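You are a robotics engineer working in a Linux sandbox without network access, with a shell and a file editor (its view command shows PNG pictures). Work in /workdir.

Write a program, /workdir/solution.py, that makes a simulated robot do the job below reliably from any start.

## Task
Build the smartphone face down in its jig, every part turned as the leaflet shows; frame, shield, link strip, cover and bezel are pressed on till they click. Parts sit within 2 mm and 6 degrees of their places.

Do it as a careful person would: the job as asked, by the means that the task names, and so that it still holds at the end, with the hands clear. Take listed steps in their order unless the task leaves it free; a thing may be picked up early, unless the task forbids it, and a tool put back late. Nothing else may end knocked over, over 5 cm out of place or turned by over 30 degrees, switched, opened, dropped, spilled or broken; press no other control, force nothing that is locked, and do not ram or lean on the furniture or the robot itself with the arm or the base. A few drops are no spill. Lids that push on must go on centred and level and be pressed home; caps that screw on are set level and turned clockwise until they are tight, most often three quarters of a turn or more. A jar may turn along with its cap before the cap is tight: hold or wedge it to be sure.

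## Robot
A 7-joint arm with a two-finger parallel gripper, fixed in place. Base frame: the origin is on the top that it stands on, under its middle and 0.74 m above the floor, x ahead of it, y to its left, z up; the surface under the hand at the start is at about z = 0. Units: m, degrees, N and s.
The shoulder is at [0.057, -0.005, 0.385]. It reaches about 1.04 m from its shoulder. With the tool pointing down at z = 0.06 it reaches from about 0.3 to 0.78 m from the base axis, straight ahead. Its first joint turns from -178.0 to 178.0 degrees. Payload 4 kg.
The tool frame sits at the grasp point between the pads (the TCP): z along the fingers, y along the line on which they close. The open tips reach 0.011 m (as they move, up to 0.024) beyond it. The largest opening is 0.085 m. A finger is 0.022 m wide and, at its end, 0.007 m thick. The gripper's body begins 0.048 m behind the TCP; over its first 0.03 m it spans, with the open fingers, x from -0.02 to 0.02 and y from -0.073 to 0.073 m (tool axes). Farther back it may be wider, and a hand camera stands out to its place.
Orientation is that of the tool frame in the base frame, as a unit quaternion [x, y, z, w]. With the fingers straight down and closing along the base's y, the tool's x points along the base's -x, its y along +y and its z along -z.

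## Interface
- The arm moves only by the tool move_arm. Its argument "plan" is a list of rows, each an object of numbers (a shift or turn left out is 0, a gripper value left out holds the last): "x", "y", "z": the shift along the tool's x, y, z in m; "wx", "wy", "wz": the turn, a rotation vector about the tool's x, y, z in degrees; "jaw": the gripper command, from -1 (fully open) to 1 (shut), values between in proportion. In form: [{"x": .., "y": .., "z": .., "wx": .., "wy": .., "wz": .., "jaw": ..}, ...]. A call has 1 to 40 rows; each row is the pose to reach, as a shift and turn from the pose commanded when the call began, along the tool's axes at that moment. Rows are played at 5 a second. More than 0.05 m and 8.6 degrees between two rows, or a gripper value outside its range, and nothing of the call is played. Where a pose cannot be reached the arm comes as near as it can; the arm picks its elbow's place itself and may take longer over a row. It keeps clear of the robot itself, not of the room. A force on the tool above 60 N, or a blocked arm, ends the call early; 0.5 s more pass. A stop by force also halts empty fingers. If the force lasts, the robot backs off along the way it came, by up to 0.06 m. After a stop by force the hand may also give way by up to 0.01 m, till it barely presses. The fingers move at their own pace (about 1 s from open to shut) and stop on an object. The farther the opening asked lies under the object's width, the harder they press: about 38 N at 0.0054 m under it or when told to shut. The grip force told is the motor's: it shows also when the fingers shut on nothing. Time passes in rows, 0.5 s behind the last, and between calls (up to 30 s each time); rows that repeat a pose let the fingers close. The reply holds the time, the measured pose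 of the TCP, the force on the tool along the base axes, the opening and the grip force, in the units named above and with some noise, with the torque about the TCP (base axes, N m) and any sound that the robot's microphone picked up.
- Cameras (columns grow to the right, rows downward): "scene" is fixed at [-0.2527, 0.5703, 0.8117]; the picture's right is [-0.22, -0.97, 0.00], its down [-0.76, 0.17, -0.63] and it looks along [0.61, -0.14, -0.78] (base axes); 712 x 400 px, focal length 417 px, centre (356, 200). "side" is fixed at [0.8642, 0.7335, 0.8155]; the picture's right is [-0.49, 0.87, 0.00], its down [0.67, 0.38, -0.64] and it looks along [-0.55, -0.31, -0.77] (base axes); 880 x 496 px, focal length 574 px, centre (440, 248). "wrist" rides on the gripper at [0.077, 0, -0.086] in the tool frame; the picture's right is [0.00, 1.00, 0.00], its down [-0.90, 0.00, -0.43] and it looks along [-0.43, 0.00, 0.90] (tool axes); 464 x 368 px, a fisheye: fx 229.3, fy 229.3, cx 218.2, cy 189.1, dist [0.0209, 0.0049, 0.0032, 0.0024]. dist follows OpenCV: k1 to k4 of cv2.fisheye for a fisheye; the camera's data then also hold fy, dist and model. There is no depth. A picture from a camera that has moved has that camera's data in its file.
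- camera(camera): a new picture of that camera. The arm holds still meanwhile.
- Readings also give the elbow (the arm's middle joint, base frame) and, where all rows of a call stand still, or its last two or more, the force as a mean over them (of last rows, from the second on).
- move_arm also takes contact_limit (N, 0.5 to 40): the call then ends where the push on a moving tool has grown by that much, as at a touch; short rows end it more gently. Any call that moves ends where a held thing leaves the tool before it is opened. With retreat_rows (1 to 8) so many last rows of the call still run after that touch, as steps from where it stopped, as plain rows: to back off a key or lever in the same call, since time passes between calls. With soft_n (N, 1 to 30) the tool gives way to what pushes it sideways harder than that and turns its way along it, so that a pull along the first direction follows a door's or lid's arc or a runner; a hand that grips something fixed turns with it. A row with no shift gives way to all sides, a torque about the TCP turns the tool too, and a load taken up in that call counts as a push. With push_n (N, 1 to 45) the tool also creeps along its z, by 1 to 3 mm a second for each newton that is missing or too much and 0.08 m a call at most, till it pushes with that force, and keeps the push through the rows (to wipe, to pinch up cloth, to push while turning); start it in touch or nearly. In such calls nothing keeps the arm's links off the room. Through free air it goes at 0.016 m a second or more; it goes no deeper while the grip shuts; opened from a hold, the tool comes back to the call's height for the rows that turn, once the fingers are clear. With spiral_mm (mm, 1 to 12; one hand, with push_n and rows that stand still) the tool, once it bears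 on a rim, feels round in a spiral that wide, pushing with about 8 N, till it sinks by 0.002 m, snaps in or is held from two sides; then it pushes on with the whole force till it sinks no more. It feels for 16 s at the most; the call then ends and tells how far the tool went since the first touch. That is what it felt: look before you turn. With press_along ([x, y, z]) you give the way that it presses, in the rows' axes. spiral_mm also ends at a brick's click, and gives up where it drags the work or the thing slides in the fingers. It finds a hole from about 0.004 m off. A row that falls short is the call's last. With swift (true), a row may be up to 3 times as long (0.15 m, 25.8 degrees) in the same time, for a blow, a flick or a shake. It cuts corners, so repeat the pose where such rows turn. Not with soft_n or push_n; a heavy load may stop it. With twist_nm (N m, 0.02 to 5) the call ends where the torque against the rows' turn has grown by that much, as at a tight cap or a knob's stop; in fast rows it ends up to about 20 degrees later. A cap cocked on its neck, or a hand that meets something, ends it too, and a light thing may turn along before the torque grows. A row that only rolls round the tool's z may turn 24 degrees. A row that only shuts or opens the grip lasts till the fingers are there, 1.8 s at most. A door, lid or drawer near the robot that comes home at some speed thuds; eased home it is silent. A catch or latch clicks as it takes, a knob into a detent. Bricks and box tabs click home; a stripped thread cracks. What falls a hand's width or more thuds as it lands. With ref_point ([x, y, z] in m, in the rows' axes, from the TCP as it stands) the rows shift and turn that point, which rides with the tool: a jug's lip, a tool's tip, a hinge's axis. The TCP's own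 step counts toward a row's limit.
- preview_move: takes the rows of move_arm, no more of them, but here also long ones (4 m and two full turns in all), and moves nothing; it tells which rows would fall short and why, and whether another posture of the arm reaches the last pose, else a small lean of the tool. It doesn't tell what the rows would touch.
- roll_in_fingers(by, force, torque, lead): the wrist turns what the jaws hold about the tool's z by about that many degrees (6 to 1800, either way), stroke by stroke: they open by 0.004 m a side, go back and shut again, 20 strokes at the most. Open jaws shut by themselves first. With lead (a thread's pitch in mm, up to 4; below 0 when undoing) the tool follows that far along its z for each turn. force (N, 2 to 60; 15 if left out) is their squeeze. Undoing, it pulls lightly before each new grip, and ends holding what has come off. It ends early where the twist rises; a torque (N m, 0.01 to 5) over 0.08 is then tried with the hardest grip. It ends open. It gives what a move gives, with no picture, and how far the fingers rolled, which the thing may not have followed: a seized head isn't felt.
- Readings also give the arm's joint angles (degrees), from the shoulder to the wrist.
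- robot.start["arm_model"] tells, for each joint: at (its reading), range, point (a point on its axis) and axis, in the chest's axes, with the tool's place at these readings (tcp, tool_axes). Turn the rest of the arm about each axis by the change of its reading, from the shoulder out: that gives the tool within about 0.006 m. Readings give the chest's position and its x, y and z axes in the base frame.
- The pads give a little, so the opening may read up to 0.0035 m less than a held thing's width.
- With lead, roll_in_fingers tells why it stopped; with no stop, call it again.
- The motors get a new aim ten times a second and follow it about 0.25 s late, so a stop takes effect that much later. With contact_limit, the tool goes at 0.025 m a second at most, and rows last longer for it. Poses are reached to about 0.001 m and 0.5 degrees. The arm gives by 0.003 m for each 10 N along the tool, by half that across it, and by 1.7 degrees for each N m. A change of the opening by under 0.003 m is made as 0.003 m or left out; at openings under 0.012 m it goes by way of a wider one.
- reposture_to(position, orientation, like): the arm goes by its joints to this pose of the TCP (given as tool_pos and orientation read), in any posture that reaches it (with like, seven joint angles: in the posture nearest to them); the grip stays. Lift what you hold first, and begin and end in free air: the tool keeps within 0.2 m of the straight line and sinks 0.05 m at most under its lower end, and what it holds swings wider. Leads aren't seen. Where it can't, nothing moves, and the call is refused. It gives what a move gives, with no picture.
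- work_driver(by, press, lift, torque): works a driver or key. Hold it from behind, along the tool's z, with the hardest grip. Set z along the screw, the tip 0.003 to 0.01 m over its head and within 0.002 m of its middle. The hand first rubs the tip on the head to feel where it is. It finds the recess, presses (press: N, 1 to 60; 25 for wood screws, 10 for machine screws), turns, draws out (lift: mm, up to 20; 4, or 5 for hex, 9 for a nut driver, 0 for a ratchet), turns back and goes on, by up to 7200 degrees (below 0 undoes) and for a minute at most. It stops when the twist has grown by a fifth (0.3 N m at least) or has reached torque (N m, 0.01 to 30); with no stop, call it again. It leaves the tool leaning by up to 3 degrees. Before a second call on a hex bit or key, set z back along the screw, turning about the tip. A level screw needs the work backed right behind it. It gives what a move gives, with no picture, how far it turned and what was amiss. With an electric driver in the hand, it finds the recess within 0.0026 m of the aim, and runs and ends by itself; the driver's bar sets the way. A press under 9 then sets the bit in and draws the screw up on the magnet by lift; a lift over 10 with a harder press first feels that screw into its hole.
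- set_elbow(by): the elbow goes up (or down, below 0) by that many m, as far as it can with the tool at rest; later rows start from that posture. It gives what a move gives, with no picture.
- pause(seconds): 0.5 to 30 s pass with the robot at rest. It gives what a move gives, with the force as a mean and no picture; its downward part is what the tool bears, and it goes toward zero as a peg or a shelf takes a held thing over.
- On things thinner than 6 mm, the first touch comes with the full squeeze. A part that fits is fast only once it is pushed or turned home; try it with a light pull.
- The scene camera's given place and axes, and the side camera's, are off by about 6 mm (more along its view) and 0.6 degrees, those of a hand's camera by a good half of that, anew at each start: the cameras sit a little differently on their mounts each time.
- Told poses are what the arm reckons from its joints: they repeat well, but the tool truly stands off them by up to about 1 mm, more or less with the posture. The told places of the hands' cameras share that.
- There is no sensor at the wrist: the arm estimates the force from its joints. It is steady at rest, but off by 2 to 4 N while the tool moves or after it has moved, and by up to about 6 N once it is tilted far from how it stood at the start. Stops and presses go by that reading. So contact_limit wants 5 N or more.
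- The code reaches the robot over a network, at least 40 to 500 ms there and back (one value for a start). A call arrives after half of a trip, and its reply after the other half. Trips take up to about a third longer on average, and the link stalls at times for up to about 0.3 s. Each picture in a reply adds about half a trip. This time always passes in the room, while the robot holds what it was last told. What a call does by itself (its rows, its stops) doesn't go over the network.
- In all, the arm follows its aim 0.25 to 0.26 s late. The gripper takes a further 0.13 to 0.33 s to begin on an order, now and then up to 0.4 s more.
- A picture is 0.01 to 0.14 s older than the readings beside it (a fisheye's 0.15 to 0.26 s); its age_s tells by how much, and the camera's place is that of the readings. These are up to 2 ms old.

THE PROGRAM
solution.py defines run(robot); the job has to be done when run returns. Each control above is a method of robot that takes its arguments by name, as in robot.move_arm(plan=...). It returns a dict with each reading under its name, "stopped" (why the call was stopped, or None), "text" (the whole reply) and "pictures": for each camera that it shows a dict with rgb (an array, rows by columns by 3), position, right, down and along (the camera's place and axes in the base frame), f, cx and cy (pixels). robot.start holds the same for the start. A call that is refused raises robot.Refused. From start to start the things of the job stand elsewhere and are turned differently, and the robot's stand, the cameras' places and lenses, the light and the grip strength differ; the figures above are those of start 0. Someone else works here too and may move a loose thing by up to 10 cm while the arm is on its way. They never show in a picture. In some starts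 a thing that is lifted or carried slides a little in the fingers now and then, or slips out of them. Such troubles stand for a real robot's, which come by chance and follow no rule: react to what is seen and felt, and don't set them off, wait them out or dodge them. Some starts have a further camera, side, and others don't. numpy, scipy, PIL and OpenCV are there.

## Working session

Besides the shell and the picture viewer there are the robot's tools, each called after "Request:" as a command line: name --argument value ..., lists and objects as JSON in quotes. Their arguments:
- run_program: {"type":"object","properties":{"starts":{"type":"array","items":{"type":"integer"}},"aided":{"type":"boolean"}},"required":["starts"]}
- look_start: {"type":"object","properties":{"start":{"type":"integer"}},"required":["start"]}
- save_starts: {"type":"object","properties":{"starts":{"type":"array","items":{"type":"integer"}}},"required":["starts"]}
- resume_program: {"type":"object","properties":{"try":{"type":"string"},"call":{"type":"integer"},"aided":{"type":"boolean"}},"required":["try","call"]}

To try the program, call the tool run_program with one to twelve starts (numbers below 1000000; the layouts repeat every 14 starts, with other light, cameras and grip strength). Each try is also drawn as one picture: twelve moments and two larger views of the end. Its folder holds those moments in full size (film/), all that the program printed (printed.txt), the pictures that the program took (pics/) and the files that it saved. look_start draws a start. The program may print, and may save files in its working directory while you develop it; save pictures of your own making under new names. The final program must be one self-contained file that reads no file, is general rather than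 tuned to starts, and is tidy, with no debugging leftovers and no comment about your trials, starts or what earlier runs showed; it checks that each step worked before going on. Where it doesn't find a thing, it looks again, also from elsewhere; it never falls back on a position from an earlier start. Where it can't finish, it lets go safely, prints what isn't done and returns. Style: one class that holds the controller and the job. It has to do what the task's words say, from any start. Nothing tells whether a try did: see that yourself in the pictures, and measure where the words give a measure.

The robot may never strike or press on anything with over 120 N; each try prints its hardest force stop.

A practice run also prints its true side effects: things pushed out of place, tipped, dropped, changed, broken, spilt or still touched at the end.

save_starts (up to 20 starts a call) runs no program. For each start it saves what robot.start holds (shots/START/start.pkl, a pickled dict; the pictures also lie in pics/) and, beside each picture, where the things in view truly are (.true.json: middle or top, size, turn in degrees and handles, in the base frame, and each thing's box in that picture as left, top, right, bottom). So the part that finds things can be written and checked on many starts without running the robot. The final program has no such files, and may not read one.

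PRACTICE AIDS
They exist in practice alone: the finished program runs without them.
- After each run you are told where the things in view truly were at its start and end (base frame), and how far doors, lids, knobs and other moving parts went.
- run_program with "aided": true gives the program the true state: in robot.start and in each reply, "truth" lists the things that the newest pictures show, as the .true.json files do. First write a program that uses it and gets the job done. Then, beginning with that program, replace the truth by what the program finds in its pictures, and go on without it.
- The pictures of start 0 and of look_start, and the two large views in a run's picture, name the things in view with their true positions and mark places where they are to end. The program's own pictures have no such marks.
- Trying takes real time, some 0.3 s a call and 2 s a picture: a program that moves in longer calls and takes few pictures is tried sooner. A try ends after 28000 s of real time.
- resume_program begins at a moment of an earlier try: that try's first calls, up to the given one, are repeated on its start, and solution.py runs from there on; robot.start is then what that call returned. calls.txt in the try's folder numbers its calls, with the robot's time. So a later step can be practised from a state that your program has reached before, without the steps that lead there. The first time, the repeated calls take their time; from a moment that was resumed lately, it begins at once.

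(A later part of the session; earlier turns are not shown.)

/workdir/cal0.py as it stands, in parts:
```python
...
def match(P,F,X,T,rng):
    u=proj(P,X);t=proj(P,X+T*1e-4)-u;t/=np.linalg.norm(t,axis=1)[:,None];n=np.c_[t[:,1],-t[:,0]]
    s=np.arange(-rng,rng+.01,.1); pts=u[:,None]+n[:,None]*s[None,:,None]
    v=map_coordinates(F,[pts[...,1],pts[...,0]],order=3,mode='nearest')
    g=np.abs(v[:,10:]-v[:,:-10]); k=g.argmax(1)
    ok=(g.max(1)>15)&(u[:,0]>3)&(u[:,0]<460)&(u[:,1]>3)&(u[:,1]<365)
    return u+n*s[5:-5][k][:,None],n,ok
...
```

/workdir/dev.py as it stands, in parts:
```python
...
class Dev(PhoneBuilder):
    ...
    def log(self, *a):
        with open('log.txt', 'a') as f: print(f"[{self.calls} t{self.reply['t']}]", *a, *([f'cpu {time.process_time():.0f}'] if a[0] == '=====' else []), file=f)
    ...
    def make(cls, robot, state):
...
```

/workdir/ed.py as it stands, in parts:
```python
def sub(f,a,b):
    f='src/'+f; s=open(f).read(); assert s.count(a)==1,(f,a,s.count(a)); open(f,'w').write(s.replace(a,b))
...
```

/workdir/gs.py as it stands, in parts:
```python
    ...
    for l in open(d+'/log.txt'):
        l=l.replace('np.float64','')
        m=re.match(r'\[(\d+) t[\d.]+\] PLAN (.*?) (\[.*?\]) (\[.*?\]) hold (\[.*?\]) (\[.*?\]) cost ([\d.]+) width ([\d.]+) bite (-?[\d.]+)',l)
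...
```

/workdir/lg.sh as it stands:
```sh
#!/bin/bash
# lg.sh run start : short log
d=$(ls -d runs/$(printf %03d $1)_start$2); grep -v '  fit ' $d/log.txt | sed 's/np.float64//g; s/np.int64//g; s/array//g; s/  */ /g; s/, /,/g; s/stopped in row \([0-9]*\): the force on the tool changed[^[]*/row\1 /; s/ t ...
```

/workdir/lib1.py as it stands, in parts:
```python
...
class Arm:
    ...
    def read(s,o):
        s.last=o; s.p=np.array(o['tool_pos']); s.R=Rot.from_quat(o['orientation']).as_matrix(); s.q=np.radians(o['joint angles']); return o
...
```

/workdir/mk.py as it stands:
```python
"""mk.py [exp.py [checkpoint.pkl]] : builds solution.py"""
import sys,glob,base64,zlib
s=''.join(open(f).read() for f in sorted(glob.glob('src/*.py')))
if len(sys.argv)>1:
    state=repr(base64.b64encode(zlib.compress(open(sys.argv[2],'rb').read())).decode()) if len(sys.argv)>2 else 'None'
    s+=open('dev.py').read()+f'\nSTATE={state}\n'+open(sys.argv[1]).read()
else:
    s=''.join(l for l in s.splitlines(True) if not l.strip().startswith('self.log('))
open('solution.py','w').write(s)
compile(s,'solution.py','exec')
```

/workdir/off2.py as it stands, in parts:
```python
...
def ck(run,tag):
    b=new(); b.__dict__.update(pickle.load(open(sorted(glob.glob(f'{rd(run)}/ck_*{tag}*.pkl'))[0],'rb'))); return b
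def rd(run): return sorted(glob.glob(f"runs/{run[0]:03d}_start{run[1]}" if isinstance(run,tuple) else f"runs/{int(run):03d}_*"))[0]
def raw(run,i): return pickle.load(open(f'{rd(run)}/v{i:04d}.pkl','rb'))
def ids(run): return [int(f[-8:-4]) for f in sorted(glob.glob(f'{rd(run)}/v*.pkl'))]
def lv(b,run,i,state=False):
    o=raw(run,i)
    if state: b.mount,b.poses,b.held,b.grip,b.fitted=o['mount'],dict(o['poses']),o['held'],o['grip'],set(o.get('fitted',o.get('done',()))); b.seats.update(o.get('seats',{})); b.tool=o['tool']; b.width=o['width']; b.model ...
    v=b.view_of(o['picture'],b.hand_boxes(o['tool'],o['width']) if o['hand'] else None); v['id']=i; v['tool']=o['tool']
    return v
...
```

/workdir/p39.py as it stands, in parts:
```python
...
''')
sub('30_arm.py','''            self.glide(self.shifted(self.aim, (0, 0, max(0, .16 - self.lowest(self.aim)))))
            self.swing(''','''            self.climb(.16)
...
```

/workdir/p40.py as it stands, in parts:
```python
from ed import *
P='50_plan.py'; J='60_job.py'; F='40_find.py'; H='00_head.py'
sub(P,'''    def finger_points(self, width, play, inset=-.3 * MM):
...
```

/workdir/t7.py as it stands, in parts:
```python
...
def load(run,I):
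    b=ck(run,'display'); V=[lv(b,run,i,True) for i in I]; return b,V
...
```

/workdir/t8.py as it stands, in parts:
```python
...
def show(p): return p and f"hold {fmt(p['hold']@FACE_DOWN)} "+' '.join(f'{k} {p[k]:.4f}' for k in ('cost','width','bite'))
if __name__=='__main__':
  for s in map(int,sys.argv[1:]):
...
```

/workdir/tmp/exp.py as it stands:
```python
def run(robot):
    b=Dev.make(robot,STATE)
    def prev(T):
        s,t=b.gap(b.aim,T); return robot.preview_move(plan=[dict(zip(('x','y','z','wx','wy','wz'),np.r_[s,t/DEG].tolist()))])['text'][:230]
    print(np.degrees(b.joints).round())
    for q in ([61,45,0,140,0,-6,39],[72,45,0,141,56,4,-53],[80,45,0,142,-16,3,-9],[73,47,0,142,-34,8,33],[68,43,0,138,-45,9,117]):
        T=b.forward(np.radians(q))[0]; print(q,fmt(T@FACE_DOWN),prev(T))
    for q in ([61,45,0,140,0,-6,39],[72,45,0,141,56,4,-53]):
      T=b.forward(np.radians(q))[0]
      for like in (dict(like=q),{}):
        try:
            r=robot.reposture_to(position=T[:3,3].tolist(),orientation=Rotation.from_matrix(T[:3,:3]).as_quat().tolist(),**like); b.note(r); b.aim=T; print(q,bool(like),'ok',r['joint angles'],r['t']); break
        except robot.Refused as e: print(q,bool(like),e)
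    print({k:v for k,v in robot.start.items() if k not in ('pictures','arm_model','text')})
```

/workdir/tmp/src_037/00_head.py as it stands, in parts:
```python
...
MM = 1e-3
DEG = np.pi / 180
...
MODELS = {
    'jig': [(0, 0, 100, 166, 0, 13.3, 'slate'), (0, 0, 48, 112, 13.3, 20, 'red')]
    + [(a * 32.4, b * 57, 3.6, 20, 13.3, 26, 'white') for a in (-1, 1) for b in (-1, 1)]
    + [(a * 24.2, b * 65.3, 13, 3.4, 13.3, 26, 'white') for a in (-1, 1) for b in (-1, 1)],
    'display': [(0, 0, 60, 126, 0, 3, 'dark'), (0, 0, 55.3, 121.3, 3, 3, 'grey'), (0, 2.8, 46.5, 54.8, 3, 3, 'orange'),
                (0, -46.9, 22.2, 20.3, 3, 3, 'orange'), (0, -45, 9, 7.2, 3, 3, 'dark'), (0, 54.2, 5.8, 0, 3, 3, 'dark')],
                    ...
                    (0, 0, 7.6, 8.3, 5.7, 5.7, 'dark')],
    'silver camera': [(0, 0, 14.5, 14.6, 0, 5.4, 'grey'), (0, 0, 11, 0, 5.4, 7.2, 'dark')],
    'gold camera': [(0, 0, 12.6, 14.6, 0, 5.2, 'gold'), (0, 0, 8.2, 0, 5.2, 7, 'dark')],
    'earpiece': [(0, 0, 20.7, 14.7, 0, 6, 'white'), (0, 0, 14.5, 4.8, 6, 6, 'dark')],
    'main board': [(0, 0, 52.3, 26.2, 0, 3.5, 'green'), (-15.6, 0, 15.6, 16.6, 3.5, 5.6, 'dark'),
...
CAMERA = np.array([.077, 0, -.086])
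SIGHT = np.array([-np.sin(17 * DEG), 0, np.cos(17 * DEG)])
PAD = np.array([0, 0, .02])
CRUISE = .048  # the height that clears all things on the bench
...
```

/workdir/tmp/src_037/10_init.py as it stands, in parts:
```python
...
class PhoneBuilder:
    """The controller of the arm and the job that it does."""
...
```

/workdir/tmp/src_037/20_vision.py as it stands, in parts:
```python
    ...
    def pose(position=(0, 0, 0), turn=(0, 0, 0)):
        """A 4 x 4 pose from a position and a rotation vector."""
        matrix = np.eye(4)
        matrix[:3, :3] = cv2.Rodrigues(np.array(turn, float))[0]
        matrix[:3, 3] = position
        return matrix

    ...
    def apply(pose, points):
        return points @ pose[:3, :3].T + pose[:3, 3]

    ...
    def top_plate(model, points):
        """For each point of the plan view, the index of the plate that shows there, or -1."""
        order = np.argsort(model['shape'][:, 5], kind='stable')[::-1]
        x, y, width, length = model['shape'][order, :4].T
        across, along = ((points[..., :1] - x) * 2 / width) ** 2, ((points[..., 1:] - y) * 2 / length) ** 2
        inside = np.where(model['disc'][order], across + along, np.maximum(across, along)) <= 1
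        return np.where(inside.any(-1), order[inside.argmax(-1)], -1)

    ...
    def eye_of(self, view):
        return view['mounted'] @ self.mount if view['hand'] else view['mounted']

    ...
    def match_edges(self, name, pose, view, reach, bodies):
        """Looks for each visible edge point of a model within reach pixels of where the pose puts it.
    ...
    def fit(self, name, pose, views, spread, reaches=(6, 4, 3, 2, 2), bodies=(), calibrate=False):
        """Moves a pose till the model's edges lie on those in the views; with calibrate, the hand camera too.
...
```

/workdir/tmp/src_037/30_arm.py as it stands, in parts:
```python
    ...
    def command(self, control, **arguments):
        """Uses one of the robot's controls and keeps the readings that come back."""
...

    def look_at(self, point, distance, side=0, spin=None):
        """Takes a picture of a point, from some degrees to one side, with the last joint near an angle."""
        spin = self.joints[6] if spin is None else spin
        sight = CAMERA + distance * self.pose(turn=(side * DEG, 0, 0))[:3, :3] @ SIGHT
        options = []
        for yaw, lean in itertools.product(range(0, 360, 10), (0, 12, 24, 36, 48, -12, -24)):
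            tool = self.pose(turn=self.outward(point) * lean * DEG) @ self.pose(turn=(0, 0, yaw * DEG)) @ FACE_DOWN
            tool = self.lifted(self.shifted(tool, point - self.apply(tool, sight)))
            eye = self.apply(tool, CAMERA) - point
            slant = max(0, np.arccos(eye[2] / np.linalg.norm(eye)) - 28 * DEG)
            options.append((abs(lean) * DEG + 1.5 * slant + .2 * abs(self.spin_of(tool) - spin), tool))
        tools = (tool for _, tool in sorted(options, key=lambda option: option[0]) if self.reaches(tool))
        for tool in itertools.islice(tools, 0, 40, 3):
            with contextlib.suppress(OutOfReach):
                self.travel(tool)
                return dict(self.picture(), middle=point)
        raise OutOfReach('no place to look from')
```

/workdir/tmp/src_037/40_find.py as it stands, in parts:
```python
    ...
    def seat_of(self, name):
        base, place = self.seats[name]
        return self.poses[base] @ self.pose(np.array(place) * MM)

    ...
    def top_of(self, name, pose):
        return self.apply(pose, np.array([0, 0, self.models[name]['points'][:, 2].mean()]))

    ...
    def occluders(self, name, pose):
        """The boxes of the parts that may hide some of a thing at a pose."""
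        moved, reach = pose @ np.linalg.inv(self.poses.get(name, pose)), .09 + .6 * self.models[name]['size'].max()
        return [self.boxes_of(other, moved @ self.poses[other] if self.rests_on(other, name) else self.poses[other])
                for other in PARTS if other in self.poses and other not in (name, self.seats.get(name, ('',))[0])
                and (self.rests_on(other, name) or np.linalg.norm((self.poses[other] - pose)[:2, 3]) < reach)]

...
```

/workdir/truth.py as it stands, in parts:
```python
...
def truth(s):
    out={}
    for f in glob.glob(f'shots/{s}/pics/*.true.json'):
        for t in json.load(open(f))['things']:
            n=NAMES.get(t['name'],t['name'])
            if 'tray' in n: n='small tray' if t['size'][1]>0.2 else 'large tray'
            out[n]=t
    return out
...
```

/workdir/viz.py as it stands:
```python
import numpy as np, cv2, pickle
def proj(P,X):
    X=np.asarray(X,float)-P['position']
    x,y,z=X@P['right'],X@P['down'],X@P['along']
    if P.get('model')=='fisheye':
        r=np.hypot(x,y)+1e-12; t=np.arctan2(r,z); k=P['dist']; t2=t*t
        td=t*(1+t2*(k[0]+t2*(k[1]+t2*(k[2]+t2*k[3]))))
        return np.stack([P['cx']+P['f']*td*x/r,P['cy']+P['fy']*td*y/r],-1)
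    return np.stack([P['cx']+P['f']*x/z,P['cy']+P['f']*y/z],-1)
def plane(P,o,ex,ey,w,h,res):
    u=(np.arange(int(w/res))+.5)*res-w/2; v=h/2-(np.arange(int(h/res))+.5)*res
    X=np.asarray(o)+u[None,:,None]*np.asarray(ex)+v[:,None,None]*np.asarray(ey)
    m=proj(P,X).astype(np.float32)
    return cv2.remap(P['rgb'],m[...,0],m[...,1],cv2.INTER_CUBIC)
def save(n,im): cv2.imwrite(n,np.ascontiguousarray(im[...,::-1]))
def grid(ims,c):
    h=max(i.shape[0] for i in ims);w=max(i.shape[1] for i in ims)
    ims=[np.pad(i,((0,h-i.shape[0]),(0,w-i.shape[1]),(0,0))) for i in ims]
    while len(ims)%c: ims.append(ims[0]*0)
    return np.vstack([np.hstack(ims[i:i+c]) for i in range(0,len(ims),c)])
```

View /workdir/tmp/a.png

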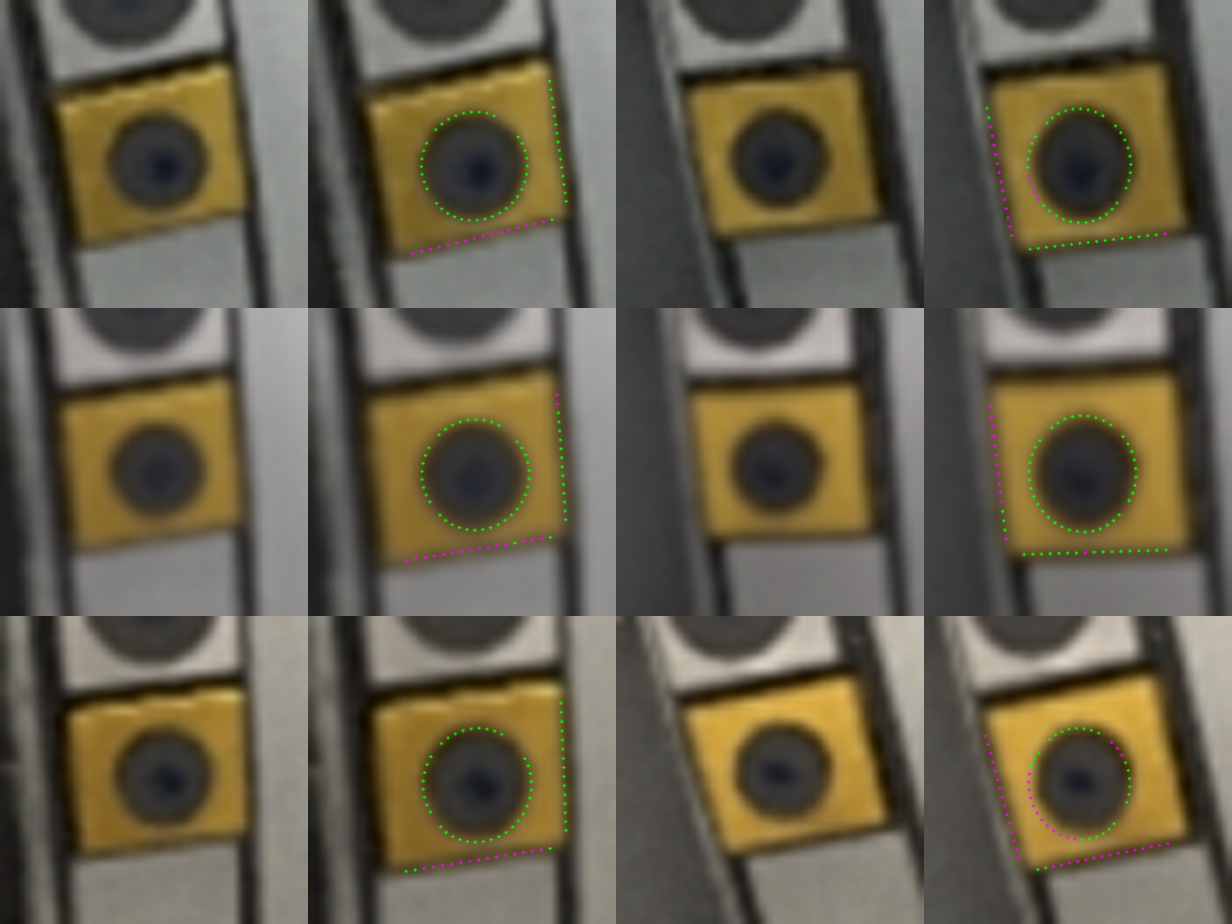

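```bash
cd /workdir && python3 -c "
from truth import truth
T=truth(0)
for n,t in T.items(): print(n,{k:v for k,v in t.items() if k not in ('box','name')})
" | cut -c1-200; for n in "silver camera" "motor" "loudspeaker" "earpiece" "charging board" battery; do echo $n; for r in 37; do for d in runs/0${r}_start*; do s=${d##*start}; ./lg.sh $r $s | grep -A1 "MISFIT $n" | head -2 | sed "s/MISFIT $n//" | cut -c1-60| tr '\n' ' ' | sed 's/=====.*//'; echo; done; done; done
```

```text
display {'centre': [0.196, 0.511, 0.007], 'size': [0.06, 0.126, 0.003], 'yaw': -97.0, 'tilt': 10, 'foot_top_z': [0.0, 0.015]}
loudspeaker {'centre': [0.11, 0.375, 0.014], 'size': [0.015, 0.015, 0.006], 'yaw': 180.0, 'tilt': 0, 'foot_top_z': [0.011, 0.017]}
charging board {'centre': [0.056, 0.375, 0.013], 'size': [0.02, 0.015, 0.005], 'yaw': 180.0, 'tilt': 0, 'foot_top_z': [0.011, 0.016]}
motor {'centre': [0.06, 0.437, 0.014], 'size': [0.013, 0.015, 0.006], 'yaw': 180.0, 'tilt': 0, 'foot_top_z': [0.011, 0.017]}
main board {'centre': [0.105, 0.313, 0.014], 'size': [0.052, 0.026, 0.006], 'yaw': 180.0, 'tilt': 0, 'foot_top_z': [0.011, 0.017]}
earpiece {'centre': [0.208, 0.437, 0.014], 'size': [0.021, 0.015, 0.006], 'yaw': 180.0, 'tilt': 0, 'foot_top_z': [0.011, 0.017]}
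gold camera {'centre': [0.158, 0.437, 0.014], 'size': [0.013, 0.015, 0.007], 'yaw': 180.0, 'tilt': 0, 'foot_top_z': [0.011, 0.018]}
silver camera {'centre': [0.11, 0.437, 0.015], 'size': [0.015, 0.015, 0.007], 'yaw': 180.0, 'tilt': 0, 'foot_top_z': [0.011, 0.018]}
battery {'centre': [0.395, 0.505, 0.002], 'size': [0.052, 0.055, 0.005], 'yaw': -87.0, 'tilt': 0, 'foot_top_z': [0.0, 0.005]}
frame {'centre': [0.586, 0.417, 0.014], 'size': [0.06, 0.126, 0.005], 'yaw': 108.0, 'tilt': 2, 'foot_top_z': [0.01, 0.019]}
shield {'centre': [0.032, 0.313, 0.012], 'size': [0.019, 0.02, 0.003], 'yaw': 180.0, 'tilt': 0, 'foot_top_z': [0.011, 0.014]}
link strip {'centre': [-0.008, 0.403, 0.012], 'size': [0.012, 0.074, 0.002], 'yaw': 180.0, 'tilt': 0, 'foot_top_z': [0.011, 0.013]}
cover {'centre': [0.668, 0.354, 0.009], 'size': [0.06, 0.126, 0.011], 'yaw': -176.0, 'tilt': 0, 'foot_top_z': [0.004, 0.015]}
bezel {'centre': [0.18, 0.389, 0.013], 'size': [0.03, 0.014, 0.004], 'yaw': 180.0, 'tilt': 0, 'foot_top_z': [0.011, 0.015]}
leaflet {'centre': [0.384, 0.065, 0.133], 'size': [0.42, 0.193, 0.265], 'yaw': -166.0, 'tilt': 0, 'foot_top_z': [0.0, 0.265]}
large tray {'centre': [0.576, 0.348, 0.006], 'size': [0.3, 0.19, 0.011], 'yaw': -176.0, 'tilt': 0, 'foot_top_z': [0.0, 0.011]}
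silver camera
[359]  [-0.25,0.18,-0.32] [0.4,-1.3,0.4] rise -0.11 [359] 
[431]  [1.75,-0.51,0.29] [-3.3,-16.8,-1.5] rise 2.57 [431] MEND silver camera 0 
[347]  [-0.02,-0.05,-0.72] [-1.2,-2.2,0.7] rise -0.36 [347] 
[358]  [-0.24,-0.05,-0.77] [0.3,-1.4,0.3] rise -0.55 [358] 
[352]  [0.05,0.15,-0.45] [0.5,-3.0,0.4] rise -0.01 [352] 
[359]  [-0.26,0.01,-0.66] [-0.5,-0.9,0.4] rise -0.49 [359] 
[379]  [-0.18,-0.12,-0.64] [0.0,-1.7,-0.9] rise -0.31 [379] 
[435]  [-0.38,-0.07,-0.64] [0.3,-0.8,0.3] rise -0.51 [435] 
[363]  [0.06,0.03,-0.43] [0.1,-2.3,0.2] rise -0.11 [363] 
[475]  [-0.06,-0.07,-0.78] [0.5,-2.2,-0.8] rise -0.41 [475] 
[319]  [-0.18,0.15,-0.46] [-1.2,-1.0,1.2] rise -0.18 [319] 
[353]  [-0.19,0.02,-0.65] [0.3,-0.7,-0.3] rise -0.53 [353] 
motor
[189]  [0.31,-0.01,-0.08] [-0.1,-2.5,0.1] rise 0.21 [189] 
[299]  [-0.29,-0.35,-0.53] [0.2,1.1,-0.4] rise -0.36 [299] 
[204]  [0.31,0.31,-0.4] [1.1,-1.5,-1.7] rise -0.01 [204] 
[215]  [0.09,-0.19,-0.74] [1.5,0.0,-3.3] rise -0.32 [215] 
[199]  [0.14,0.22,-0.19] [1.1,-1.0,-2.1] rise 0.2 [199] 
[208]  [0.7,0.33,0.1] [0.5,-4.3,-0.8] rise 0.68 [208] 
[224]  [0.65,-0.15,0.02] [-0.8,-3.8,0.5] rise 0.51 [224] 
[268]  [0.22,-0.19,0.17] [-0.1,-1.8,-0.9] rise 0.49 [268] 
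[207]  [0.74,0.12,0.13] [0.5,-4.6,-1.1] rise 0.78 [207] 
[314]  [-0.44,-0.44,0.36] [1.4,3.4,-2.6] rise 1.08 [314] 
[184]  [0.54,0.15,0.04] [0.6,-2.8,-2.0] rise 0.6 [184] 
[190]  [0.42,-0.04,-0.11] [0.3,-2.4,-0.2] rise 0.19 [190] 
loudspeaker
[309]  [0.04,-0.21,0.4] [-0.4,0.9,-0.1] rise 0.52 [309] 
[390]  [0.11,0.38,0.21] [0.3,-4.4,3.5] rise 1.22 [390] 
[310]  [0.0,0.1,0.7] [-0.7,1.9,1.3] rise 1.12 [310] 
[320]  [0.4,0.21,1.38] [-1.1,1.7,2.2] rise 1.89 [320] 
[305]  [-0.22,0.2,0.7] [-0.8,3.9,-0.2] rise 1.23 [305] 
[312]  [-0.07,0.42,0.8] [-0.7,2.5,2.5] rise 1.45 [312] 
[325]  [-2.29,0.17,1.76] [0.1,10.4,-0.9] rise 3.21 [325] MEND loudspeaker 0 
[379]  [-0.15,-0.04,0.34] [-0.2,1.2,-1.2] rise 0.65 [379] 
[322]  [0.08,0.3,0.41] [-0.2,1.8,1.9] rise 0.89 [322] 
[419]  [-1.72,0.27,1.78] [-0.4,10.5,1.1] rise 3.28 [419] MEND loudspeaker 0 
[276]  [0.08,-0.01,0.58] [-0.4,1.4,2.0] rise 1.02 [276] 
[311]  [-0.31,0.23,0.55] [-1.1,2.6,1.9] rise 1.13 [311] 
earpiece
[482]  [-0.49,-0.12,-0.81] [0.4,1.5,-1.0] rise -0.41 [482] 
[659]  [-0.19,-0.12,-0.86] [-0.4,0.4,-0.8] rise -0.7 [659] 
[444]  [-0.21,-0.1,-1.18] [0.1,0.3,0.1] rise -1.1 [444] 
[471]  [-0.11,-0.22,-1.08] [-0.8,0.2,-0.3] rise -1.01 [471] 
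[487]  [0.44,-0.03,-0.46] [0.1,-0.8,-0.7] rise -0.23 [487] 
[460]  [-0.36,-0.3,-0.89] [-0.8,0.9,-1.7] rise -0.5 [460] 
[497]  [-0.31,-0.25,-0.82] [-0.4,1.5,-1.2] rise -0.39 [497] 
[566]  [-0.1,-0.37,-0.83] [-0.5,1.1,-1.3] rise -0.48 [566] 
[469]  [-0.31,-0.5,-0.82] [-0.6,1.1,-0.5] rise -0.56 [469] 
[609]  [-0.04,-0.94,-0.2] [-0.1,-0.6,-3.6] rise 0.37 [609] 
[429]  [-0.15,-0.09,-0.68] [-0.1,0.7,-0.7] rise -0.46 [429] 
[435]  [-0.29,0.21,-0.79] [-0.3,0.4,0.4] rise -0.67 [435] 
charging board
[236]  [-1.58,-0.36,1.29] [0.7,8.1,0.9] rise 2.83 [236] MEND charging board 0 
[343]  [0.09,0.14,-0.33] [-0.4,1.4,2.3] rise 0.22 [343] 
[249]  [0.33,-0.12,0.31] [-0.5,0.2,1.8] rise 0.58 [249] 
[260]  [0.29,0.04,0.25] [-0.6,-1.0,1.6] rise 0.62 [260] 
[247]  [0.2,0.04,0.03] [-0.2,-0.5,-1.0] rise 0.25 [247] 
[252]  [0.23,-0.28,0.31] [-0.5,-0.4,1.4] rise 0.57 [252] 
[270]  [0.16,-0.14,0.26] [-0.1,-0.3,0.8] rise 0.42 [270] 
[319]  [0.05,-0.04,0.24] [-0.8,0.6,2.4] rise 0.66 [319] 
[253]  [-1.56,0.1,1.12] [-0.7,8.2,0.8] rise 2.66 [253] MEND charging board 0 
[360]  [0.17,-0.24,0.18] [-0.6,-0.4,2.3] rise 0.56 [360] 
[229]  [0.19,-0.04,0.23] [-0.2,0.7,0.9] rise 0.47 [229] 
[236]  [-2.1,-0.39,1.46] [0.8,8.8,0.5] rise 3.07 [236] MEND charging board 0 
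battery
[522]  [-0.01,0.06,-0.15] [0.2,0.3,-0.7] rise 0.3 [522] 
[685]  [5.68,-0.03,0.84] [0.2,-2.6,0.3] rise 2.2 [685] MEND battery 0 
[481]  [-0.17,-0.28,0.33] [-0.2,-0.4,-0.6] rise 0.79 [481] 
[512]  [0.13,-0.4,-0.07] [0.0,0.3,-1.1] rise 0.6 [512] 
[527]  [-0.04,-0.07,-0.32] [0.2,0.9,-0.4] rise 0.29 [527] 
[504]  [-0.04,0.35,0.48] [-0.2,1.4,-0.7] rise 1.46 [504] 
[535]  [0.02,-0.25,0.67] [0.1,-1.1,-2.0] rise 2.13 [535] 
[636]  [-0.17,0.31,0.87] [-0.2,0.6,-0.9] rise 1.54 [636] 
[507]  [0.16,-0.43,0.63] [-0.4,1.9,-1.6] rise 2.29 [507] 
[649]  [0.1,-0.18,-0.23] [0.4,1.9,-0.1] rise 0.68 [649] 
[469]  [-0.11,-0.13,0.11] [0.3,0.9,-0.4] rise 0.7 [469] 
[484]  [-0.3,-0.39,0.82] [-0.1,0.2,-1.3] rise 1.51 [484] 
```

```bash
cd /workdir && grep -n "^\[394 " runs/037_start118/log.txt | head -1 | cut -c1-60; sed -n 392,396p runs/037_start118/calls.txt | cut -c1-100;  grep -n "^\[400 " runs/037_start119/log.txt | head -1| cut -c1-60; sed -n 398,402p runs/037_start119/calls.txt | cut -c1-100; cat > solution.py <<'E'
def run(robot):
    r=robot.camera(camera='wrist')
    T=r.get('truth') or []
    if isinstance(T,dict): T=T.get('things',T)
    for t in T:
        if any(k in t['name'] for k in ('camera','frame')): print({k:v for k,v in t.items() if k not in('box','size')})
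E
```

```text
102:[394 t512.3] RATING gold camera 0.57 [390.11, 254.65, 23
392 511.1 s reposture_to
393 512.3 s pause
394 512.4 s camera
395 514.9 s move_arm
396 515.8 s move_arm
107:[400 t517.2] RATING gold camera 0.48 [387.66, 255.14, 25
398 516.0 s reposture_to
399 517.2 s pause
400 517.3 s camera
401 519.9 s move_arm
402 520.7 s move_arm
```

Request:
resume_program --try "037_start118" --call 394 --aided true

```text
start 118: the program ran to its end; ended at 508 s after 1 calls; force stops 0; side effects: none; picture: runs/038_start118/film.png
truly, at the start (base frame, m): display panel middle [0.451, 0.46, 0.008], turned 61.0 degrees; black loudspeaker middle [0.151, 0.326, 0.014], turned 178.0 degrees; blue charging board middle [0.097, 0.327, 0.013], turned 178.0 degrees; vibration motor middle [0.103, 0.389, 0.014], turned 178.0 degrees; green main board middle [0.144, 0.264, 0.014], turned 178.0 degrees; white earpiece middle [0.251, 0.385, 0.014], turned 178.0 degrees; gold camera middle [0.201, 0.386, 0.014], turned 178.0 degrees; silver camera middle [0.153, 0.388, 0.015], turned 178.0 degrees; flat phone battery middle [0.347, 0.451, 0.002], turned 58.0 degrees; phone frame middle [0.599, 0.303, 0.013], turned 90.0 degrees; copper shield middle [0.203, 0.269, 0.009], turned 140.0 degrees; orange link strip middle [0.034, 0.357, 0.012], turned 178.0 degrees; teal phone cover middle [0.726, 0.336, 0.009], turned -178.0 degrees; camera bezel middle [0.221, 0.337, 0.013], turned 178.0 degrees; phone jig middle [0.39, 0.305, 0.013], turned 180.0 degrees; blue parts tray middle [0.141, 0.326, 0.007], turned 178.0 degrees
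truly, at the end (base frame, m): display panel middle [0.39, 0.305, 0.022], turned 180.0 degrees; black loudspeaker middle [0.411, 0.357, 0.03], turned 179.0 degrees; blue charging board middle [0.389, 0.357, 0.028], turned 180.0 degrees; vibration motor middle [0.37, 0.357, 0.028], turned 180.0 degrees; green main board middle [0.144, 0.264, 0.014], turned 178.0 degrees; white earpiece middle [0.251, 0.385, 0.014], turned 178.0 degrees; gold camera middle [0.388, 0.254, 0.03], turned -180.0 degrees; silver camera middle [0.371, 0.253, 0.029], turned 180.0 degrees; flat phone battery middle [0.347, 0.451, 0.002], turned 58.0 degrees; phone frame middle [0.39, 0.305, 0.026], turned 180.0 degrees; copper shield middle [0.203, 0.269, 0.009], turned 140.0 degrees; orange link strip middle [0.034, 0.357, 0.012], turned 178.0 degrees; teal phone cover middle [0.726, 0.336, 0.009], turned -178.0 degrees; camera bezel middle [0.221, 0.337, 0.013], turned 178.0 degrees; phone jig middle [0.39, 0.305, 0.013], turned -180.0 degrees; blue parts tray middle [0.634, 0.332, 0.006], turned -178.0 degrees
{'name': 'gold camera', 'centre': [0.388, 0.254, 0.03], 'yaw': -180.0, 'tilt': 12, 'foot_top_z': [0.025, 0.035]}
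{'name': 'silver camera', 'centre': [0.371, 0.253, 0.029], 'yaw': 180.0, 'tilt': 0, 'foot_top_z': [0.026, 0.033]}
{'name': 'phone frame', 'centre': [0.39, 0.305, 0.026], 'yaw': 180.0, 'tilt': 0, 'foot_top_z': [0.023, 0.028]}
{'name': 'camera bezel', 'centre': [0.221, 0.337, 0.013], 'yaw': 178.0, 'tilt': 0, 'foot_top_z': [0.011, 0.015]}
```

Request:
resume_program --try "037_start119" --call 400 --aided true

```text
start 119: the program ran to its end; ended at 520 s after 1 calls; force stops 0; side effects: none; picture: runs/039_start119/film.png
truly, at the start (base frame, m): display panel middle [0.582, 0.227, 0.013], turned 97.0 degrees; black loudspeaker middle [0.16, 0.325, 0.014], turned 180.0 degrees; blue charging board middle [0.106, 0.325, 0.013], turned 180.0 degrees; vibration motor middle [0.11, 0.387, 0.014], turned 180.0 degrees; green main board middle [0.155, 0.263, 0.014], turned 180.0 degrees; white earpiece middle [0.258, 0.387, 0.014], turned 180.0 degrees; gold camera middle [0.208, 0.387, 0.014], turned 180.0 degrees; silver camera middle [0.16, 0.387, 0.015], turned 180.0 degrees; flat phone battery middle [-0.017, 0.316, 0.01], turned 154.0 degrees; phone frame middle [0.669, 0.373, 0.014], turned -56.0 degrees; copper shield middle [0.082, 0.263, 0.012], turned 180.0 degrees; orange link strip middle [0.042, 0.353, 0.012], turned 180.0 degrees; teal phone cover middle [0.762, 0.343, 0.009], turned -172.0 degrees; camera bezel middle [0.23, 0.339, 0.013], turned 180.0 degrees; phone jig middle [0.39, 0.305, 0.013], turned 180.0 degrees; blue parts tray middle [0.15, 0.325, 0.007], turned 180.0 degrees
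truly, at the end (base frame, m): display panel middle [0.39, 0.305, 0.022], turned 180.0 degrees; black loudspeaker middle [0.409, 0.357, 0.03], turned 180.0 degrees; blue charging board middle [0.389, 0.356, 0.029], turned -180.0 degrees; vibration motor middle [0.37, 0.356, 0.03], turned -180.0 degrees; green main board middle [0.155, 0.263, 0.014], turned 180.0 degrees; white earpiece middle [0.258, 0.387, 0.014], turned 180.0 degrees; gold camera middle [0.387, 0.253, 0.03], turned -180.0 degrees; silver camera middle [0.372, 0.253, 0.03], turned -180.0 degrees; flat phone battery middle [-0.017, 0.316, 0.01], turned 154.0 degrees; phone frame middle [0.39, 0.305, 0.027], turned -180.0 degrees; copper shield middle [0.082, 0.263, 0.012], turned 180.0 degrees; orange link strip middle [0.042, 0.353, 0.012], turned 180.0 degrees; teal phone cover middle [0.762, 0.343, 0.009], turned -172.0 degrees; camera bezel middle [0.23, 0.339, 0.013], turned 180.0 degrees; phone jig middle [0.39, 0.305, 0.013], turned -180.0 degrees; blue parts tray middle [0.671, 0.33, 0.006], turned -172.0 degrees
{'name': 'gold camera', 'centre': [0.387, 0.253, 0.03], 'yaw': -180.0, 'tilt': 0, 'foot_top_z': [0.027, 0.033]}
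{'name': 'silver camera', 'centre': [0.372, 0.253, 0.03], 'yaw': -180.0, 'tilt': 0, 'foot_top_z': [0.027, 0.034]}
{'name': 'phone frame', 'centre': [0.39, 0.305, 0.027], 'yaw': -180.0, 'tilt': 0, 'foot_top_z': [0.024, 0.029]}
{'name': 'camera bezel', 'centre': [0.23, 0.339, 0.013], 'yaw': 180.0, 'tilt': 0, 'foot_top_z': [0.011, 0.015]}
```

```bash
cd /workdir && cat > t15.py <<'E'
"""regress edge residuals on the stand: per plate, outward and height error"""
from off2 import *
import re
PhoneBuilder.log=lambda *a:None
def cases(name,runs=(35,37)):
    for r in runs:
        for d in sorted(glob.glob(f'runs/{r:03d}_*')):
            run=(r,int(d.split('start')[1])); I=ids(run)
            L=open(d+'/log.txt').read().replace('np.float64','').split('\n')
            for k,l in enumerate(L):
                m=re.match(r'\[(\d+) t[\d.]+\] PLAN %s (\[.*?\]) (\[.*?\])'%name,l)
                if m:
                    c=int(m[1]); p=eval(m[2]); e=eval(m[3])
                    if abs(e[1])+abs(e[2])<.2 and abs(p[2]-11)<1.5:
                        pre=[i for i in I if i<=c][-2:]; post=[i for i in I if i>c][:1]
                        yield run,pre,post,PhoneBuilder.pose(np.array(p)*MM,(0,0,e[0]*DEG))
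                    break
if __name__=='__main__':
  for name in sys.argv[1:]:
    rows=[];y=[];w=[];blocks=[]
    for n,(run,pre,post,T) in enumerate(cases(name)):
        b=ck(run,'display'); vs=[lv(b,run,i,True) for i in pre+post]; m=b.models[name]
        T,sh=b.fit(name,T,vs,(2,2,.01,.01,.01,2),(3,2,2),b.occluders(name,T))
        A=[];B=[];Y=[];W=[]
        for v in vs:
            pts,g,f,ww,t=b.match_edges(name,T,v,2,b.occluders(name,T))
            loc=b.apply(np.linalg.inv(T),pts)
            if not len(pts): continue
            idx=np.linalg.norm(loc[:,None,:2]-m['points'][None,:,:2],axis=2).argmin(1)
            nrm=m['normals'][idx]; own=b.top_plate(m,m['points'][idx,:2]-.25*MM*nrm[:,:2]); gl=g@T[:3,:3]*MM
            P=len(m['shape']); a=np.zeros((len(pts),4*P)); foot=abs(loc[:,2]-m['points'][idx,2])>1e-5
            for j in range(len(pts)):
                ax=0 if m['disc'][own[j]] else int(abs(nrm[j,1])>.5)
                a[j,4*own[j]+ax]=gl[j]@nrm[j]/2; a[j,4*own[j]+2+foot[j]]=gl[j,2]
            A.append(a); B.append(np.c_[gl[:,:2],np.cross(loc,gl)[:,2]/MM*DEG]); Y.append(f); W.append(ww)
        A,B,Y,W=map(np.concatenate,(A,B,Y,W)); s=np.sqrt(W)[:,None]; A,B,Y=A*s,B*s,Y[:,None]*s
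        Q=np.eye(len(B))-B@np.linalg.pinv(B); rows.append(Q@A); y.append(Q@Y)
    A=np.vstack(rows); Y=np.vstack(y)[:,0]; w=np.ones(len(Y))
    for _ in range(5):
        H=np.linalg.inv((A.T*w)@A+1*np.eye(A.shape[1])); x=H@(A.T*w)@Y; w=1/(1+((Y-A@x)/.4)**2)
    print(name,len(rows),'rms',round(Y.std(),2),round((Y-A@x).std(),2))
    for p,pl in enumerate(MODELS[name]): print('  ',pl,'dW dL dTop dFoot',x[4*p:4*p+4].round(2),'+-',(np.sqrt(np.diag(H))[4*p:4*p+4]).round(2))
E
python3 t15.py "gold camera" "silver camera" motor earpiece loudspeaker "charging board" "main board" shield bezel "link strip" 2>&1 | grep -v Warn
```

```text
gold camera 23 rms 0.28 0.21
   (0, 0, 12.6, 14.6, 0, 5.2, 'gold') dW dL dTop dFoot [ 0.05 -0.08 -0.78  0.  ] +- [0.13 0.06 0.12 1.  ]
   (0, 0, 8.2, 0, 5.2, 7, 'dark') dW dL dTop dFoot [-0.19  0.   -0.73 -0.66] +- [0.08 1.   0.14 0.17]
silver camera 23 rms 0.31 0.26
   (0, 0, 14.5, 14.6, 0, 5.4, 'grey') dW dL dTop dFoot [ 0.33  0.05 -0.33  0.  ] +- [0.09 0.05 0.09 1.  ]
   (0, 0, 11, 0, 5.4, 7.2, 'dark') dW dL dTop dFoot [-0.22  0.   -0.31 -0.26] +- [0.05 1.   0.1  0.12]
motor 23 rms 0.29 0.22
   (0, 0, 12.7, 14.8, 0, 5.8, 'grey') dW dL dTop dFoot [ 0.16  0.57 -0.4   0.  ] +- [0.05 0.06 0.08 1.  ]
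   (0, 0, 8.8, 0, 5.8, 5.8, 'red') dW dL dTop dFoot [-0.24  0.   -0.06  0.  ] +- [0.03 1.   0.06 1.  ]
earpiece 23 rms 0.26 0.21
   (0, 0, 20.7, 14.7, 0, 6, 'white') dW dL dTop dFoot [ 0.25  0.09 -0.58  0.  ] +- [0.07 0.04 0.07 1.  ]
   (0, 0, 14.5, 4.8, 6, 6, 'dark') dW dL dTop dFoot [-0.16 -0.26 -0.42  0.  ] +- [0.06 0.03 0.06 1.  ]
loudspeaker 23 rms 0.41 0.38
   (0, 0, 14.8, 14.8, 0, 5.7, 'dark') dW dL dTop dFoot [-0.02  0.5  -0.37 -0.07] +- [0.08 0.05 0.1  0.14]
   (0, 0, 10.7, 11.3, 5.7, 5.7, 'grey') dW dL dTop dFoot [ 0.28  0.17 -0.38  0.  ] +- [0.04 0.03 0.05 1.  ]
   (0, 0, 7.6, 8.3, 5.7, 5.7, 'dark') dW dL dTop dFoot [-0.25 -0.34 -0.31  0.  ] +- [0.04 0.04 0.06 1.  ]
charging board 23 rms 0.33 0.28
   (0, 0, 20.1, 14.8, 0, 3, 'blue') dW dL dTop dFoot [ 0.1   0.52 -0.78  0.  ] +- [0.08 0.06 0.1  1.  ]
   (-1.1, -4, 8.7, 6.8, 3, 4.7, 'grey') dW dL dTop dFoot [ 0.3   0.21 -0.04  0.  ] +- [0.06 0.05 0.08 1.  ]
   (0, 4.2, 10.1, 4, 3, 4.5, 'dark') dW dL dTop dFoot [ 0.46  0.33 -0.13 -0.02] +- [0.13 0.08 0.16 0.17]
   (0, 4.2, 8, 1.4, 4.5, 4.5, 'gold') dW dL dTop dFoot [0.   0.32 0.05 0.  ] +- [1.   0.04 0.08 1.  ]
main board 23 rms 0.36 0.32
   (0, 0, 52.3, 26.2, 0, 3.5, 'green') dW dL dTop dFoot [0.05 0.06 0.47 0.  ] +- [0.04 0.04 0.05 1.  ]
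   (-15.6, 0, 15.6, 16.6, 3.5, 5.6, 'dark') dW dL dTop dFoot [ 0.02 -0.01  0.08  0.62] +- [0.06 0.07 0.09 0.11]
   (3, 4.5, 8, 9.2, 3.5, 4.2, 'dark') dW dL dTop dFoot [-0.07 -0.31  0.41  0.48] +- [0.07 0.09 0.12 0.13]
   (17, -3, 13.8, 13.8, 3.5, 4.4, 'grey') dW dL dTop dFoot [0.16 0.29 0.28 0.  ] +- [0.04 0.04 0.05 1.  ]
   (1, -8.5, 10.1, 4, 3.5, 4.5, 'dark') dW dL dTop dFoot [0.13 0.16 0.47 0.32] +- [0.12 0.12 0.18 0.18]
   (1, -8.5, 8, 1.4, 4.5, 4.5, 'gold') dW dL dTop dFoot [0.   0.23 0.02 0.  ] +- [1.   0.05 0.08 1.  ]
shield 14 rms 0.24 0.23
   (0, 0, 18.5, 19.5, 0, 2.8, 'copper') dW dL dTop dFoot [ 0.01 -0.03 -0.18  0.  ] +- [0.05 0.06 0.08 1.  ]
bezel 19 rms 0.45 0.36
   (0, 0, 30.1, 14.1, 0, 4.2, 'dark') dW dL dTop dFoot [ 0.09  0.13 -0.35 -0.74] +- [0.06 0.05 0.08 0.12]
   (-7.5, 0, 10.3, 0, 4.2, 4.2, 'steel') dW dL dTop dFoot [0.4  0.   0.27 0.  ] +- [0.03 1.   0.06 1.  ]
   (7.5, 0, 10.3, 0, 4.2, 4.2, 'steel') dW dL dTop dFoot [0.38 0.   0.27 0.  ] +- [0.03 1.   0.06 1.  ]
   (-7.5, 0, 8.2, 0, 4.2, 4.2, 'dark') dW dL dTop dFoot [-0.65  0.    0.25  0.  ] +- [0.04 1.   0.06 1.  ]
   (7.5, 0, 8.2, 0, 4.2, 4.2, 'dark') dW dL dTop dFoot [-0.55  0.    0.19  0.  ] +- [0.04 1.   0.07 1.  ]
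link strip 22 rms 0.21 0.2
   (0, 0, 10, 62.6, 0, 1.5, 'orange') dW dL dTop dFoot [0.22 0.   0.05 0.  ] +- [0.02 1.   0.04 1.  ]
   (0, -34.1, 11.8, 5.8, 0, 2.4, 'grey') dW dL dTop dFoot [ 0.17  0.1  -0.14  0.  ] +- [0.08 0.05 0.11 1.  ]
   (0, 34.1, 11.8, 5.8, 0, 2.4, 'grey') dW dL dTop dFoot [ 0.3   0.31 -0.35  0.  ] +- [0.08 0.06 0.07 1.  ]
```

```bash
cd /workdir && cat > p41.py <<'E'
from ed import *
sub('00_head.py',"SIGHT = np.array([-np.sin(17 * DEG), 0, np.cos(17 * DEG)])\n","")
sub('30_arm.py','''    def look_at(self, point, distance, side=0, spin=None):
        """Takes a picture of a point, from some degrees to one side, with the last joint near an angle."""
        spin = self.joints[6] if spin is None else spin
        sight = CAMERA + distance * self.pose(turn=(side * DEG, 0, 0))[:3, :3] @ SIGHT
''','''    def look_at(self, point, distance, side=0, spin=None, slant=17):
        """Takes a picture of a point from some degrees to one side, with the last joint near an angle.
        The line of sight slants toward the fingers by some degrees, which brings the point toward the picture's middle.
        """
        spin = self.joints[6] if spin is None else spin
        sight = CAMERA + distance * Rotation.from_euler('yx', (-slant, side), degrees=True).apply((0, 0, 1))
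''')
sub('30_arm.py','''            slant = max(0, np.arccos(eye[2] / np.linalg.norm(eye)) - 28 * DEG)
            options.append((abs(lean) * DEG + 1.5 * slant +''','''            flatness = max(0, np.arccos(eye[2] / np.linalg.norm(eye)) - 28 * DEG)
            options.append((abs(lean) * DEG + 1.5 * flatness +''')
sub('00_head.py',"'gold camera': [(0, 0, 12.6, 14.6, 0, 5.2, 'gold'), (0, 0, 8.2, 0, 5.2, 7, 'dark')],","'gold camera': [(0, 0, 12.6, 14.6, 0, 4.8, 'gold'), (0, 0, 8.1, 0, 4.8, 6.6, 'dark')],")
sub('00_head.py',"'silver camera': [(0, 0, 14.5, 14.6, 0, 5.4, 'grey'), (0, 0, 11, 0, 5.4, 7.2, 'dark')],","'silver camera': [(0, 0, 14.7, 14.6, 0, 5.3, 'grey'), (0, 0, 10.8, 0, 5.3, 7.1, 'dark')],")
sub('00_head.py',"'earpiece': [(0, 0, 20.7, 14.7, 0, 6, 'white'), (0, 0, 14.5, 4.8, 6, 6, 'dark')],","'earpiece': [(0, 0, 20.8, 14.7, 0, 5.7, 'white'), (0, 0, 14.4, 4.6, 5.7, 5.7, 'dark')],")
E
python3 p41.py; cat > mkck.py <<'E'
"""mkck.py run:start tag viewid -> tmp/ck.pkl : checkpoint with the poses of a later view"""
from off2 import *
run=tuple(map(int,sys.argv[1].split(':'))); i=int(sys.argv[3])
f=[f for f in sorted(glob.glob(f'{rd(run)}/ck_*{sys.argv[2]}*.pkl')) if int(f.split('ck_')[1][:4])<=i][-1]
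st=pickle.load(open(f,'rb')); o=raw(run,i)
st.update(poses=o['poses'],fitted=o['fitted'],seats=o['seats'],atts=o['att'],tool=o['tool'],aim=o['tool'],width=o['width'],calls=i,overview=[])
pickle.dump(st,open('tmp/ck.pkl','wb'))
E
cat > e_gold.py <<'E'
def run(robot):
    b=Dev.make(robot,STATE); b.command('pause',seconds=.5)
    p=b.top_of('gold camera',b.seat_of('gold camera')); s0=b.joints[6]
    for spin in (s0,s0+.8*np.sign(-s0),s0+1.57*np.sign(-s0)):
        for slant,side in ((0,-17),(0,17),(0,0),(0,-26),(0,26)):
            v=b.look_at(p,.135,side,spin,slant); b.log(v['id'],slant,side,np.round(b.apply(np.linalg.inv(b.seat_of('gold camera')),b.eye_of(v)[:3,3])/MM))
E
python3 mkck.py 37:118 gold 394 && python3 mk.py e_gold.py tmp/ck.pkl
```

```text
(no output)
```

Request:
resume_program --try "037_start118" --call 394

```text
start 118: the program ran to its end; ended at 556 s after 49 calls; force stops 0; side effects: none; picture: runs/040_start118/film.png
truly, at the start (base frame, m): display panel middle [0.451, 0.46, 0.008], turned 61.0 degrees; black loudspeaker middle [0.151, 0.326, 0.014], turned 178.0 degrees; blue charging board middle [0.097, 0.327, 0.013], turned 178.0 degrees; vibration motor middle [0.103, 0.389, 0.014], turned 178.0 degrees; green main board middle [0.144, 0.264, 0.014], turned 178.0 degrees; white earpiece middle [0.251, 0.385, 0.014], turned 178.0 degrees; gold camera middle [0.201, 0.386, 0.014], turned 178.0 degrees; silver camera middle [0.153, 0.388, 0.015], turned 178.0 degrees; flat phone battery middle [0.347, 0.451, 0.002], turned 58.0 degrees; phone frame middle [0.599, 0.303, 0.013], turned 90.0 degrees; copper shield middle [0.203, 0.269, 0.009], turned 140.0 degrees; orange link strip middle [0.034, 0.357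, 0.012], turned 178.0 degrees; teal phone cover middle [0.726, 0.336, 0.009], turned -178.0 degrees; camera bezel middle [0.221, 0.337, 0.013], turned 178.0 degrees; phone jig middle [0.39, 0.305, 0.013], turned 180.0 degrees; blue parts tray middle [0.141, 0.326, 0.007], turned 178.0 degrees
truly, at the end (base frame, m): display panel middle [0.39, 0.305, 0.022], turned 180.0 degrees; black loudspeaker middle [0.411, 0.357, 0.03], turned 179.0 degrees; blue charging board middle [0.389, 0.357, 0.028], turned 180.0 degrees; vibration motor middle [0.37, 0.357, 0.028], turned 180.0 degrees; green main board middle [0.144, 0.264, 0.014], turned 178.0 degrees; white earpiece middle [0.251, 0.385, 0.014], turned 178.0 degrees; gold camera middle [0.388, 0.254, 0.03], turned -180.0 degrees; silver camera middle [0.371, 0.253, 0.029], turned 180.0 degrees; flat phone battery middle [0.347, 0.451, 0.002], turned 58.0 degrees; phone frame middle [0.39, 0.305, 0.026], turned 180.0 degrees; copper shield middle [0.203, 0.269, 0.009], turned 140.0 degrees; orange link strip middle [0.034, 0.357, 0.012], turned 178.0 degrees; teal phone cover middle [0.726, 0.336, 0.009], turned -178.0 degrees; camera bezel middle [0.221, 0.337, 0.013], turned 178.0 degrees; smartphone leaflet middle [0.391, 0.018, 0.133], turned 166.0 degrees; phone jig middle [0.39, 0.305, 0.013], turned -180.0 degrees
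```

```bash
cd /workdir && python3 mkck.py 37:119 gold 400 && python3 mk.py e_gold.py tmp/ck.pkl
```

```text
(no output)
```

Request:
resume_program --try "037_start119" --call 400

```text
start 119: the program ran to its end; ended at 571 s after 51 calls; force stops 0; side effects: none; picture: runs/041_start119/film.png
truly, at the start (base frame, m): display panel middle [0.582, 0.227, 0.013], turned 97.0 degrees; black loudspeaker middle [0.16, 0.325, 0.014], turned 180.0 degrees; blue charging board middle [0.106, 0.325, 0.013], turned 180.0 degrees; vibration motor middle [0.11, 0.387, 0.014], turned 180.0 degrees; green main board middle [0.155, 0.263, 0.014], turned 180.0 degrees; white earpiece middle [0.258, 0.387, 0.014], turned 180.0 degrees; gold camera middle [0.208, 0.387, 0.014], turned 180.0 degrees; silver camera middle [0.16, 0.387, 0.015], turned 180.0 degrees; flat phone battery middle [-0.017, 0.316, 0.01], turned 154.0 degrees; phone frame middle [0.669, 0.373, 0.014], turned -56.0 degrees; copper shield middle [0.082, 0.263, 0.012], turned 180.0 degrees; orange link strip middle [0.042, 0.353, 0.012], turned 180.0 degrees; teal phone cover middle [0.762, 0.343, 0.009], turned -172.0 degrees; camera bezel middle [0.23, 0.339, 0.013], turned 180.0 degrees; phone jig middle [0.39, 0.305, 0.013], turned 180.0 degrees; blue parts tray middle [0.15, 0.325, 0.007], turned 180.0 degrees
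truly, at the end (base frame, m): display panel middle [0.39, 0.305, 0.022], turned 180.0 degrees; black loudspeaker middle [0.409, 0.357, 0.03], turned 180.0 degrees; blue charging board middle [0.389, 0.356, 0.029], turned -180.0 degrees; vibration motor middle [0.37, 0.356, 0.03], turned -180.0 degrees; green main board middle [0.155, 0.263, 0.014], turned 180.0 degrees; white earpiece middle [0.258, 0.387, 0.014], turned 180.0 degrees; gold camera middle [0.387, 0.253, 0.03], turned -180.0 degrees; silver camera middle [0.372, 0.253, 0.03], turned -180.0 degrees; flat phone battery middle [-0.017, 0.316, 0.01], turned 154.0 degrees; phone frame middle [0.39, 0.305, 0.027], turned -180.0 degrees; copper shield middle [0.082, 0.263, 0.012], turned 180.0 degrees; orange link strip middle [0.042, 0.353, 0.012], turned 180.0 degrees; teal phone cover middle [0.762, 0.343, 0.009], turned -172.0 degrees; camera bezel middle [0.23, 0.339, 0.013], turned 180.0 degrees; phone jig middle [0.39, 0.305, 0.013], turned -180.0 degrees; smartphone leaflet middle [0.423, 0.016, 0.133], turned 174.0 degrees
```

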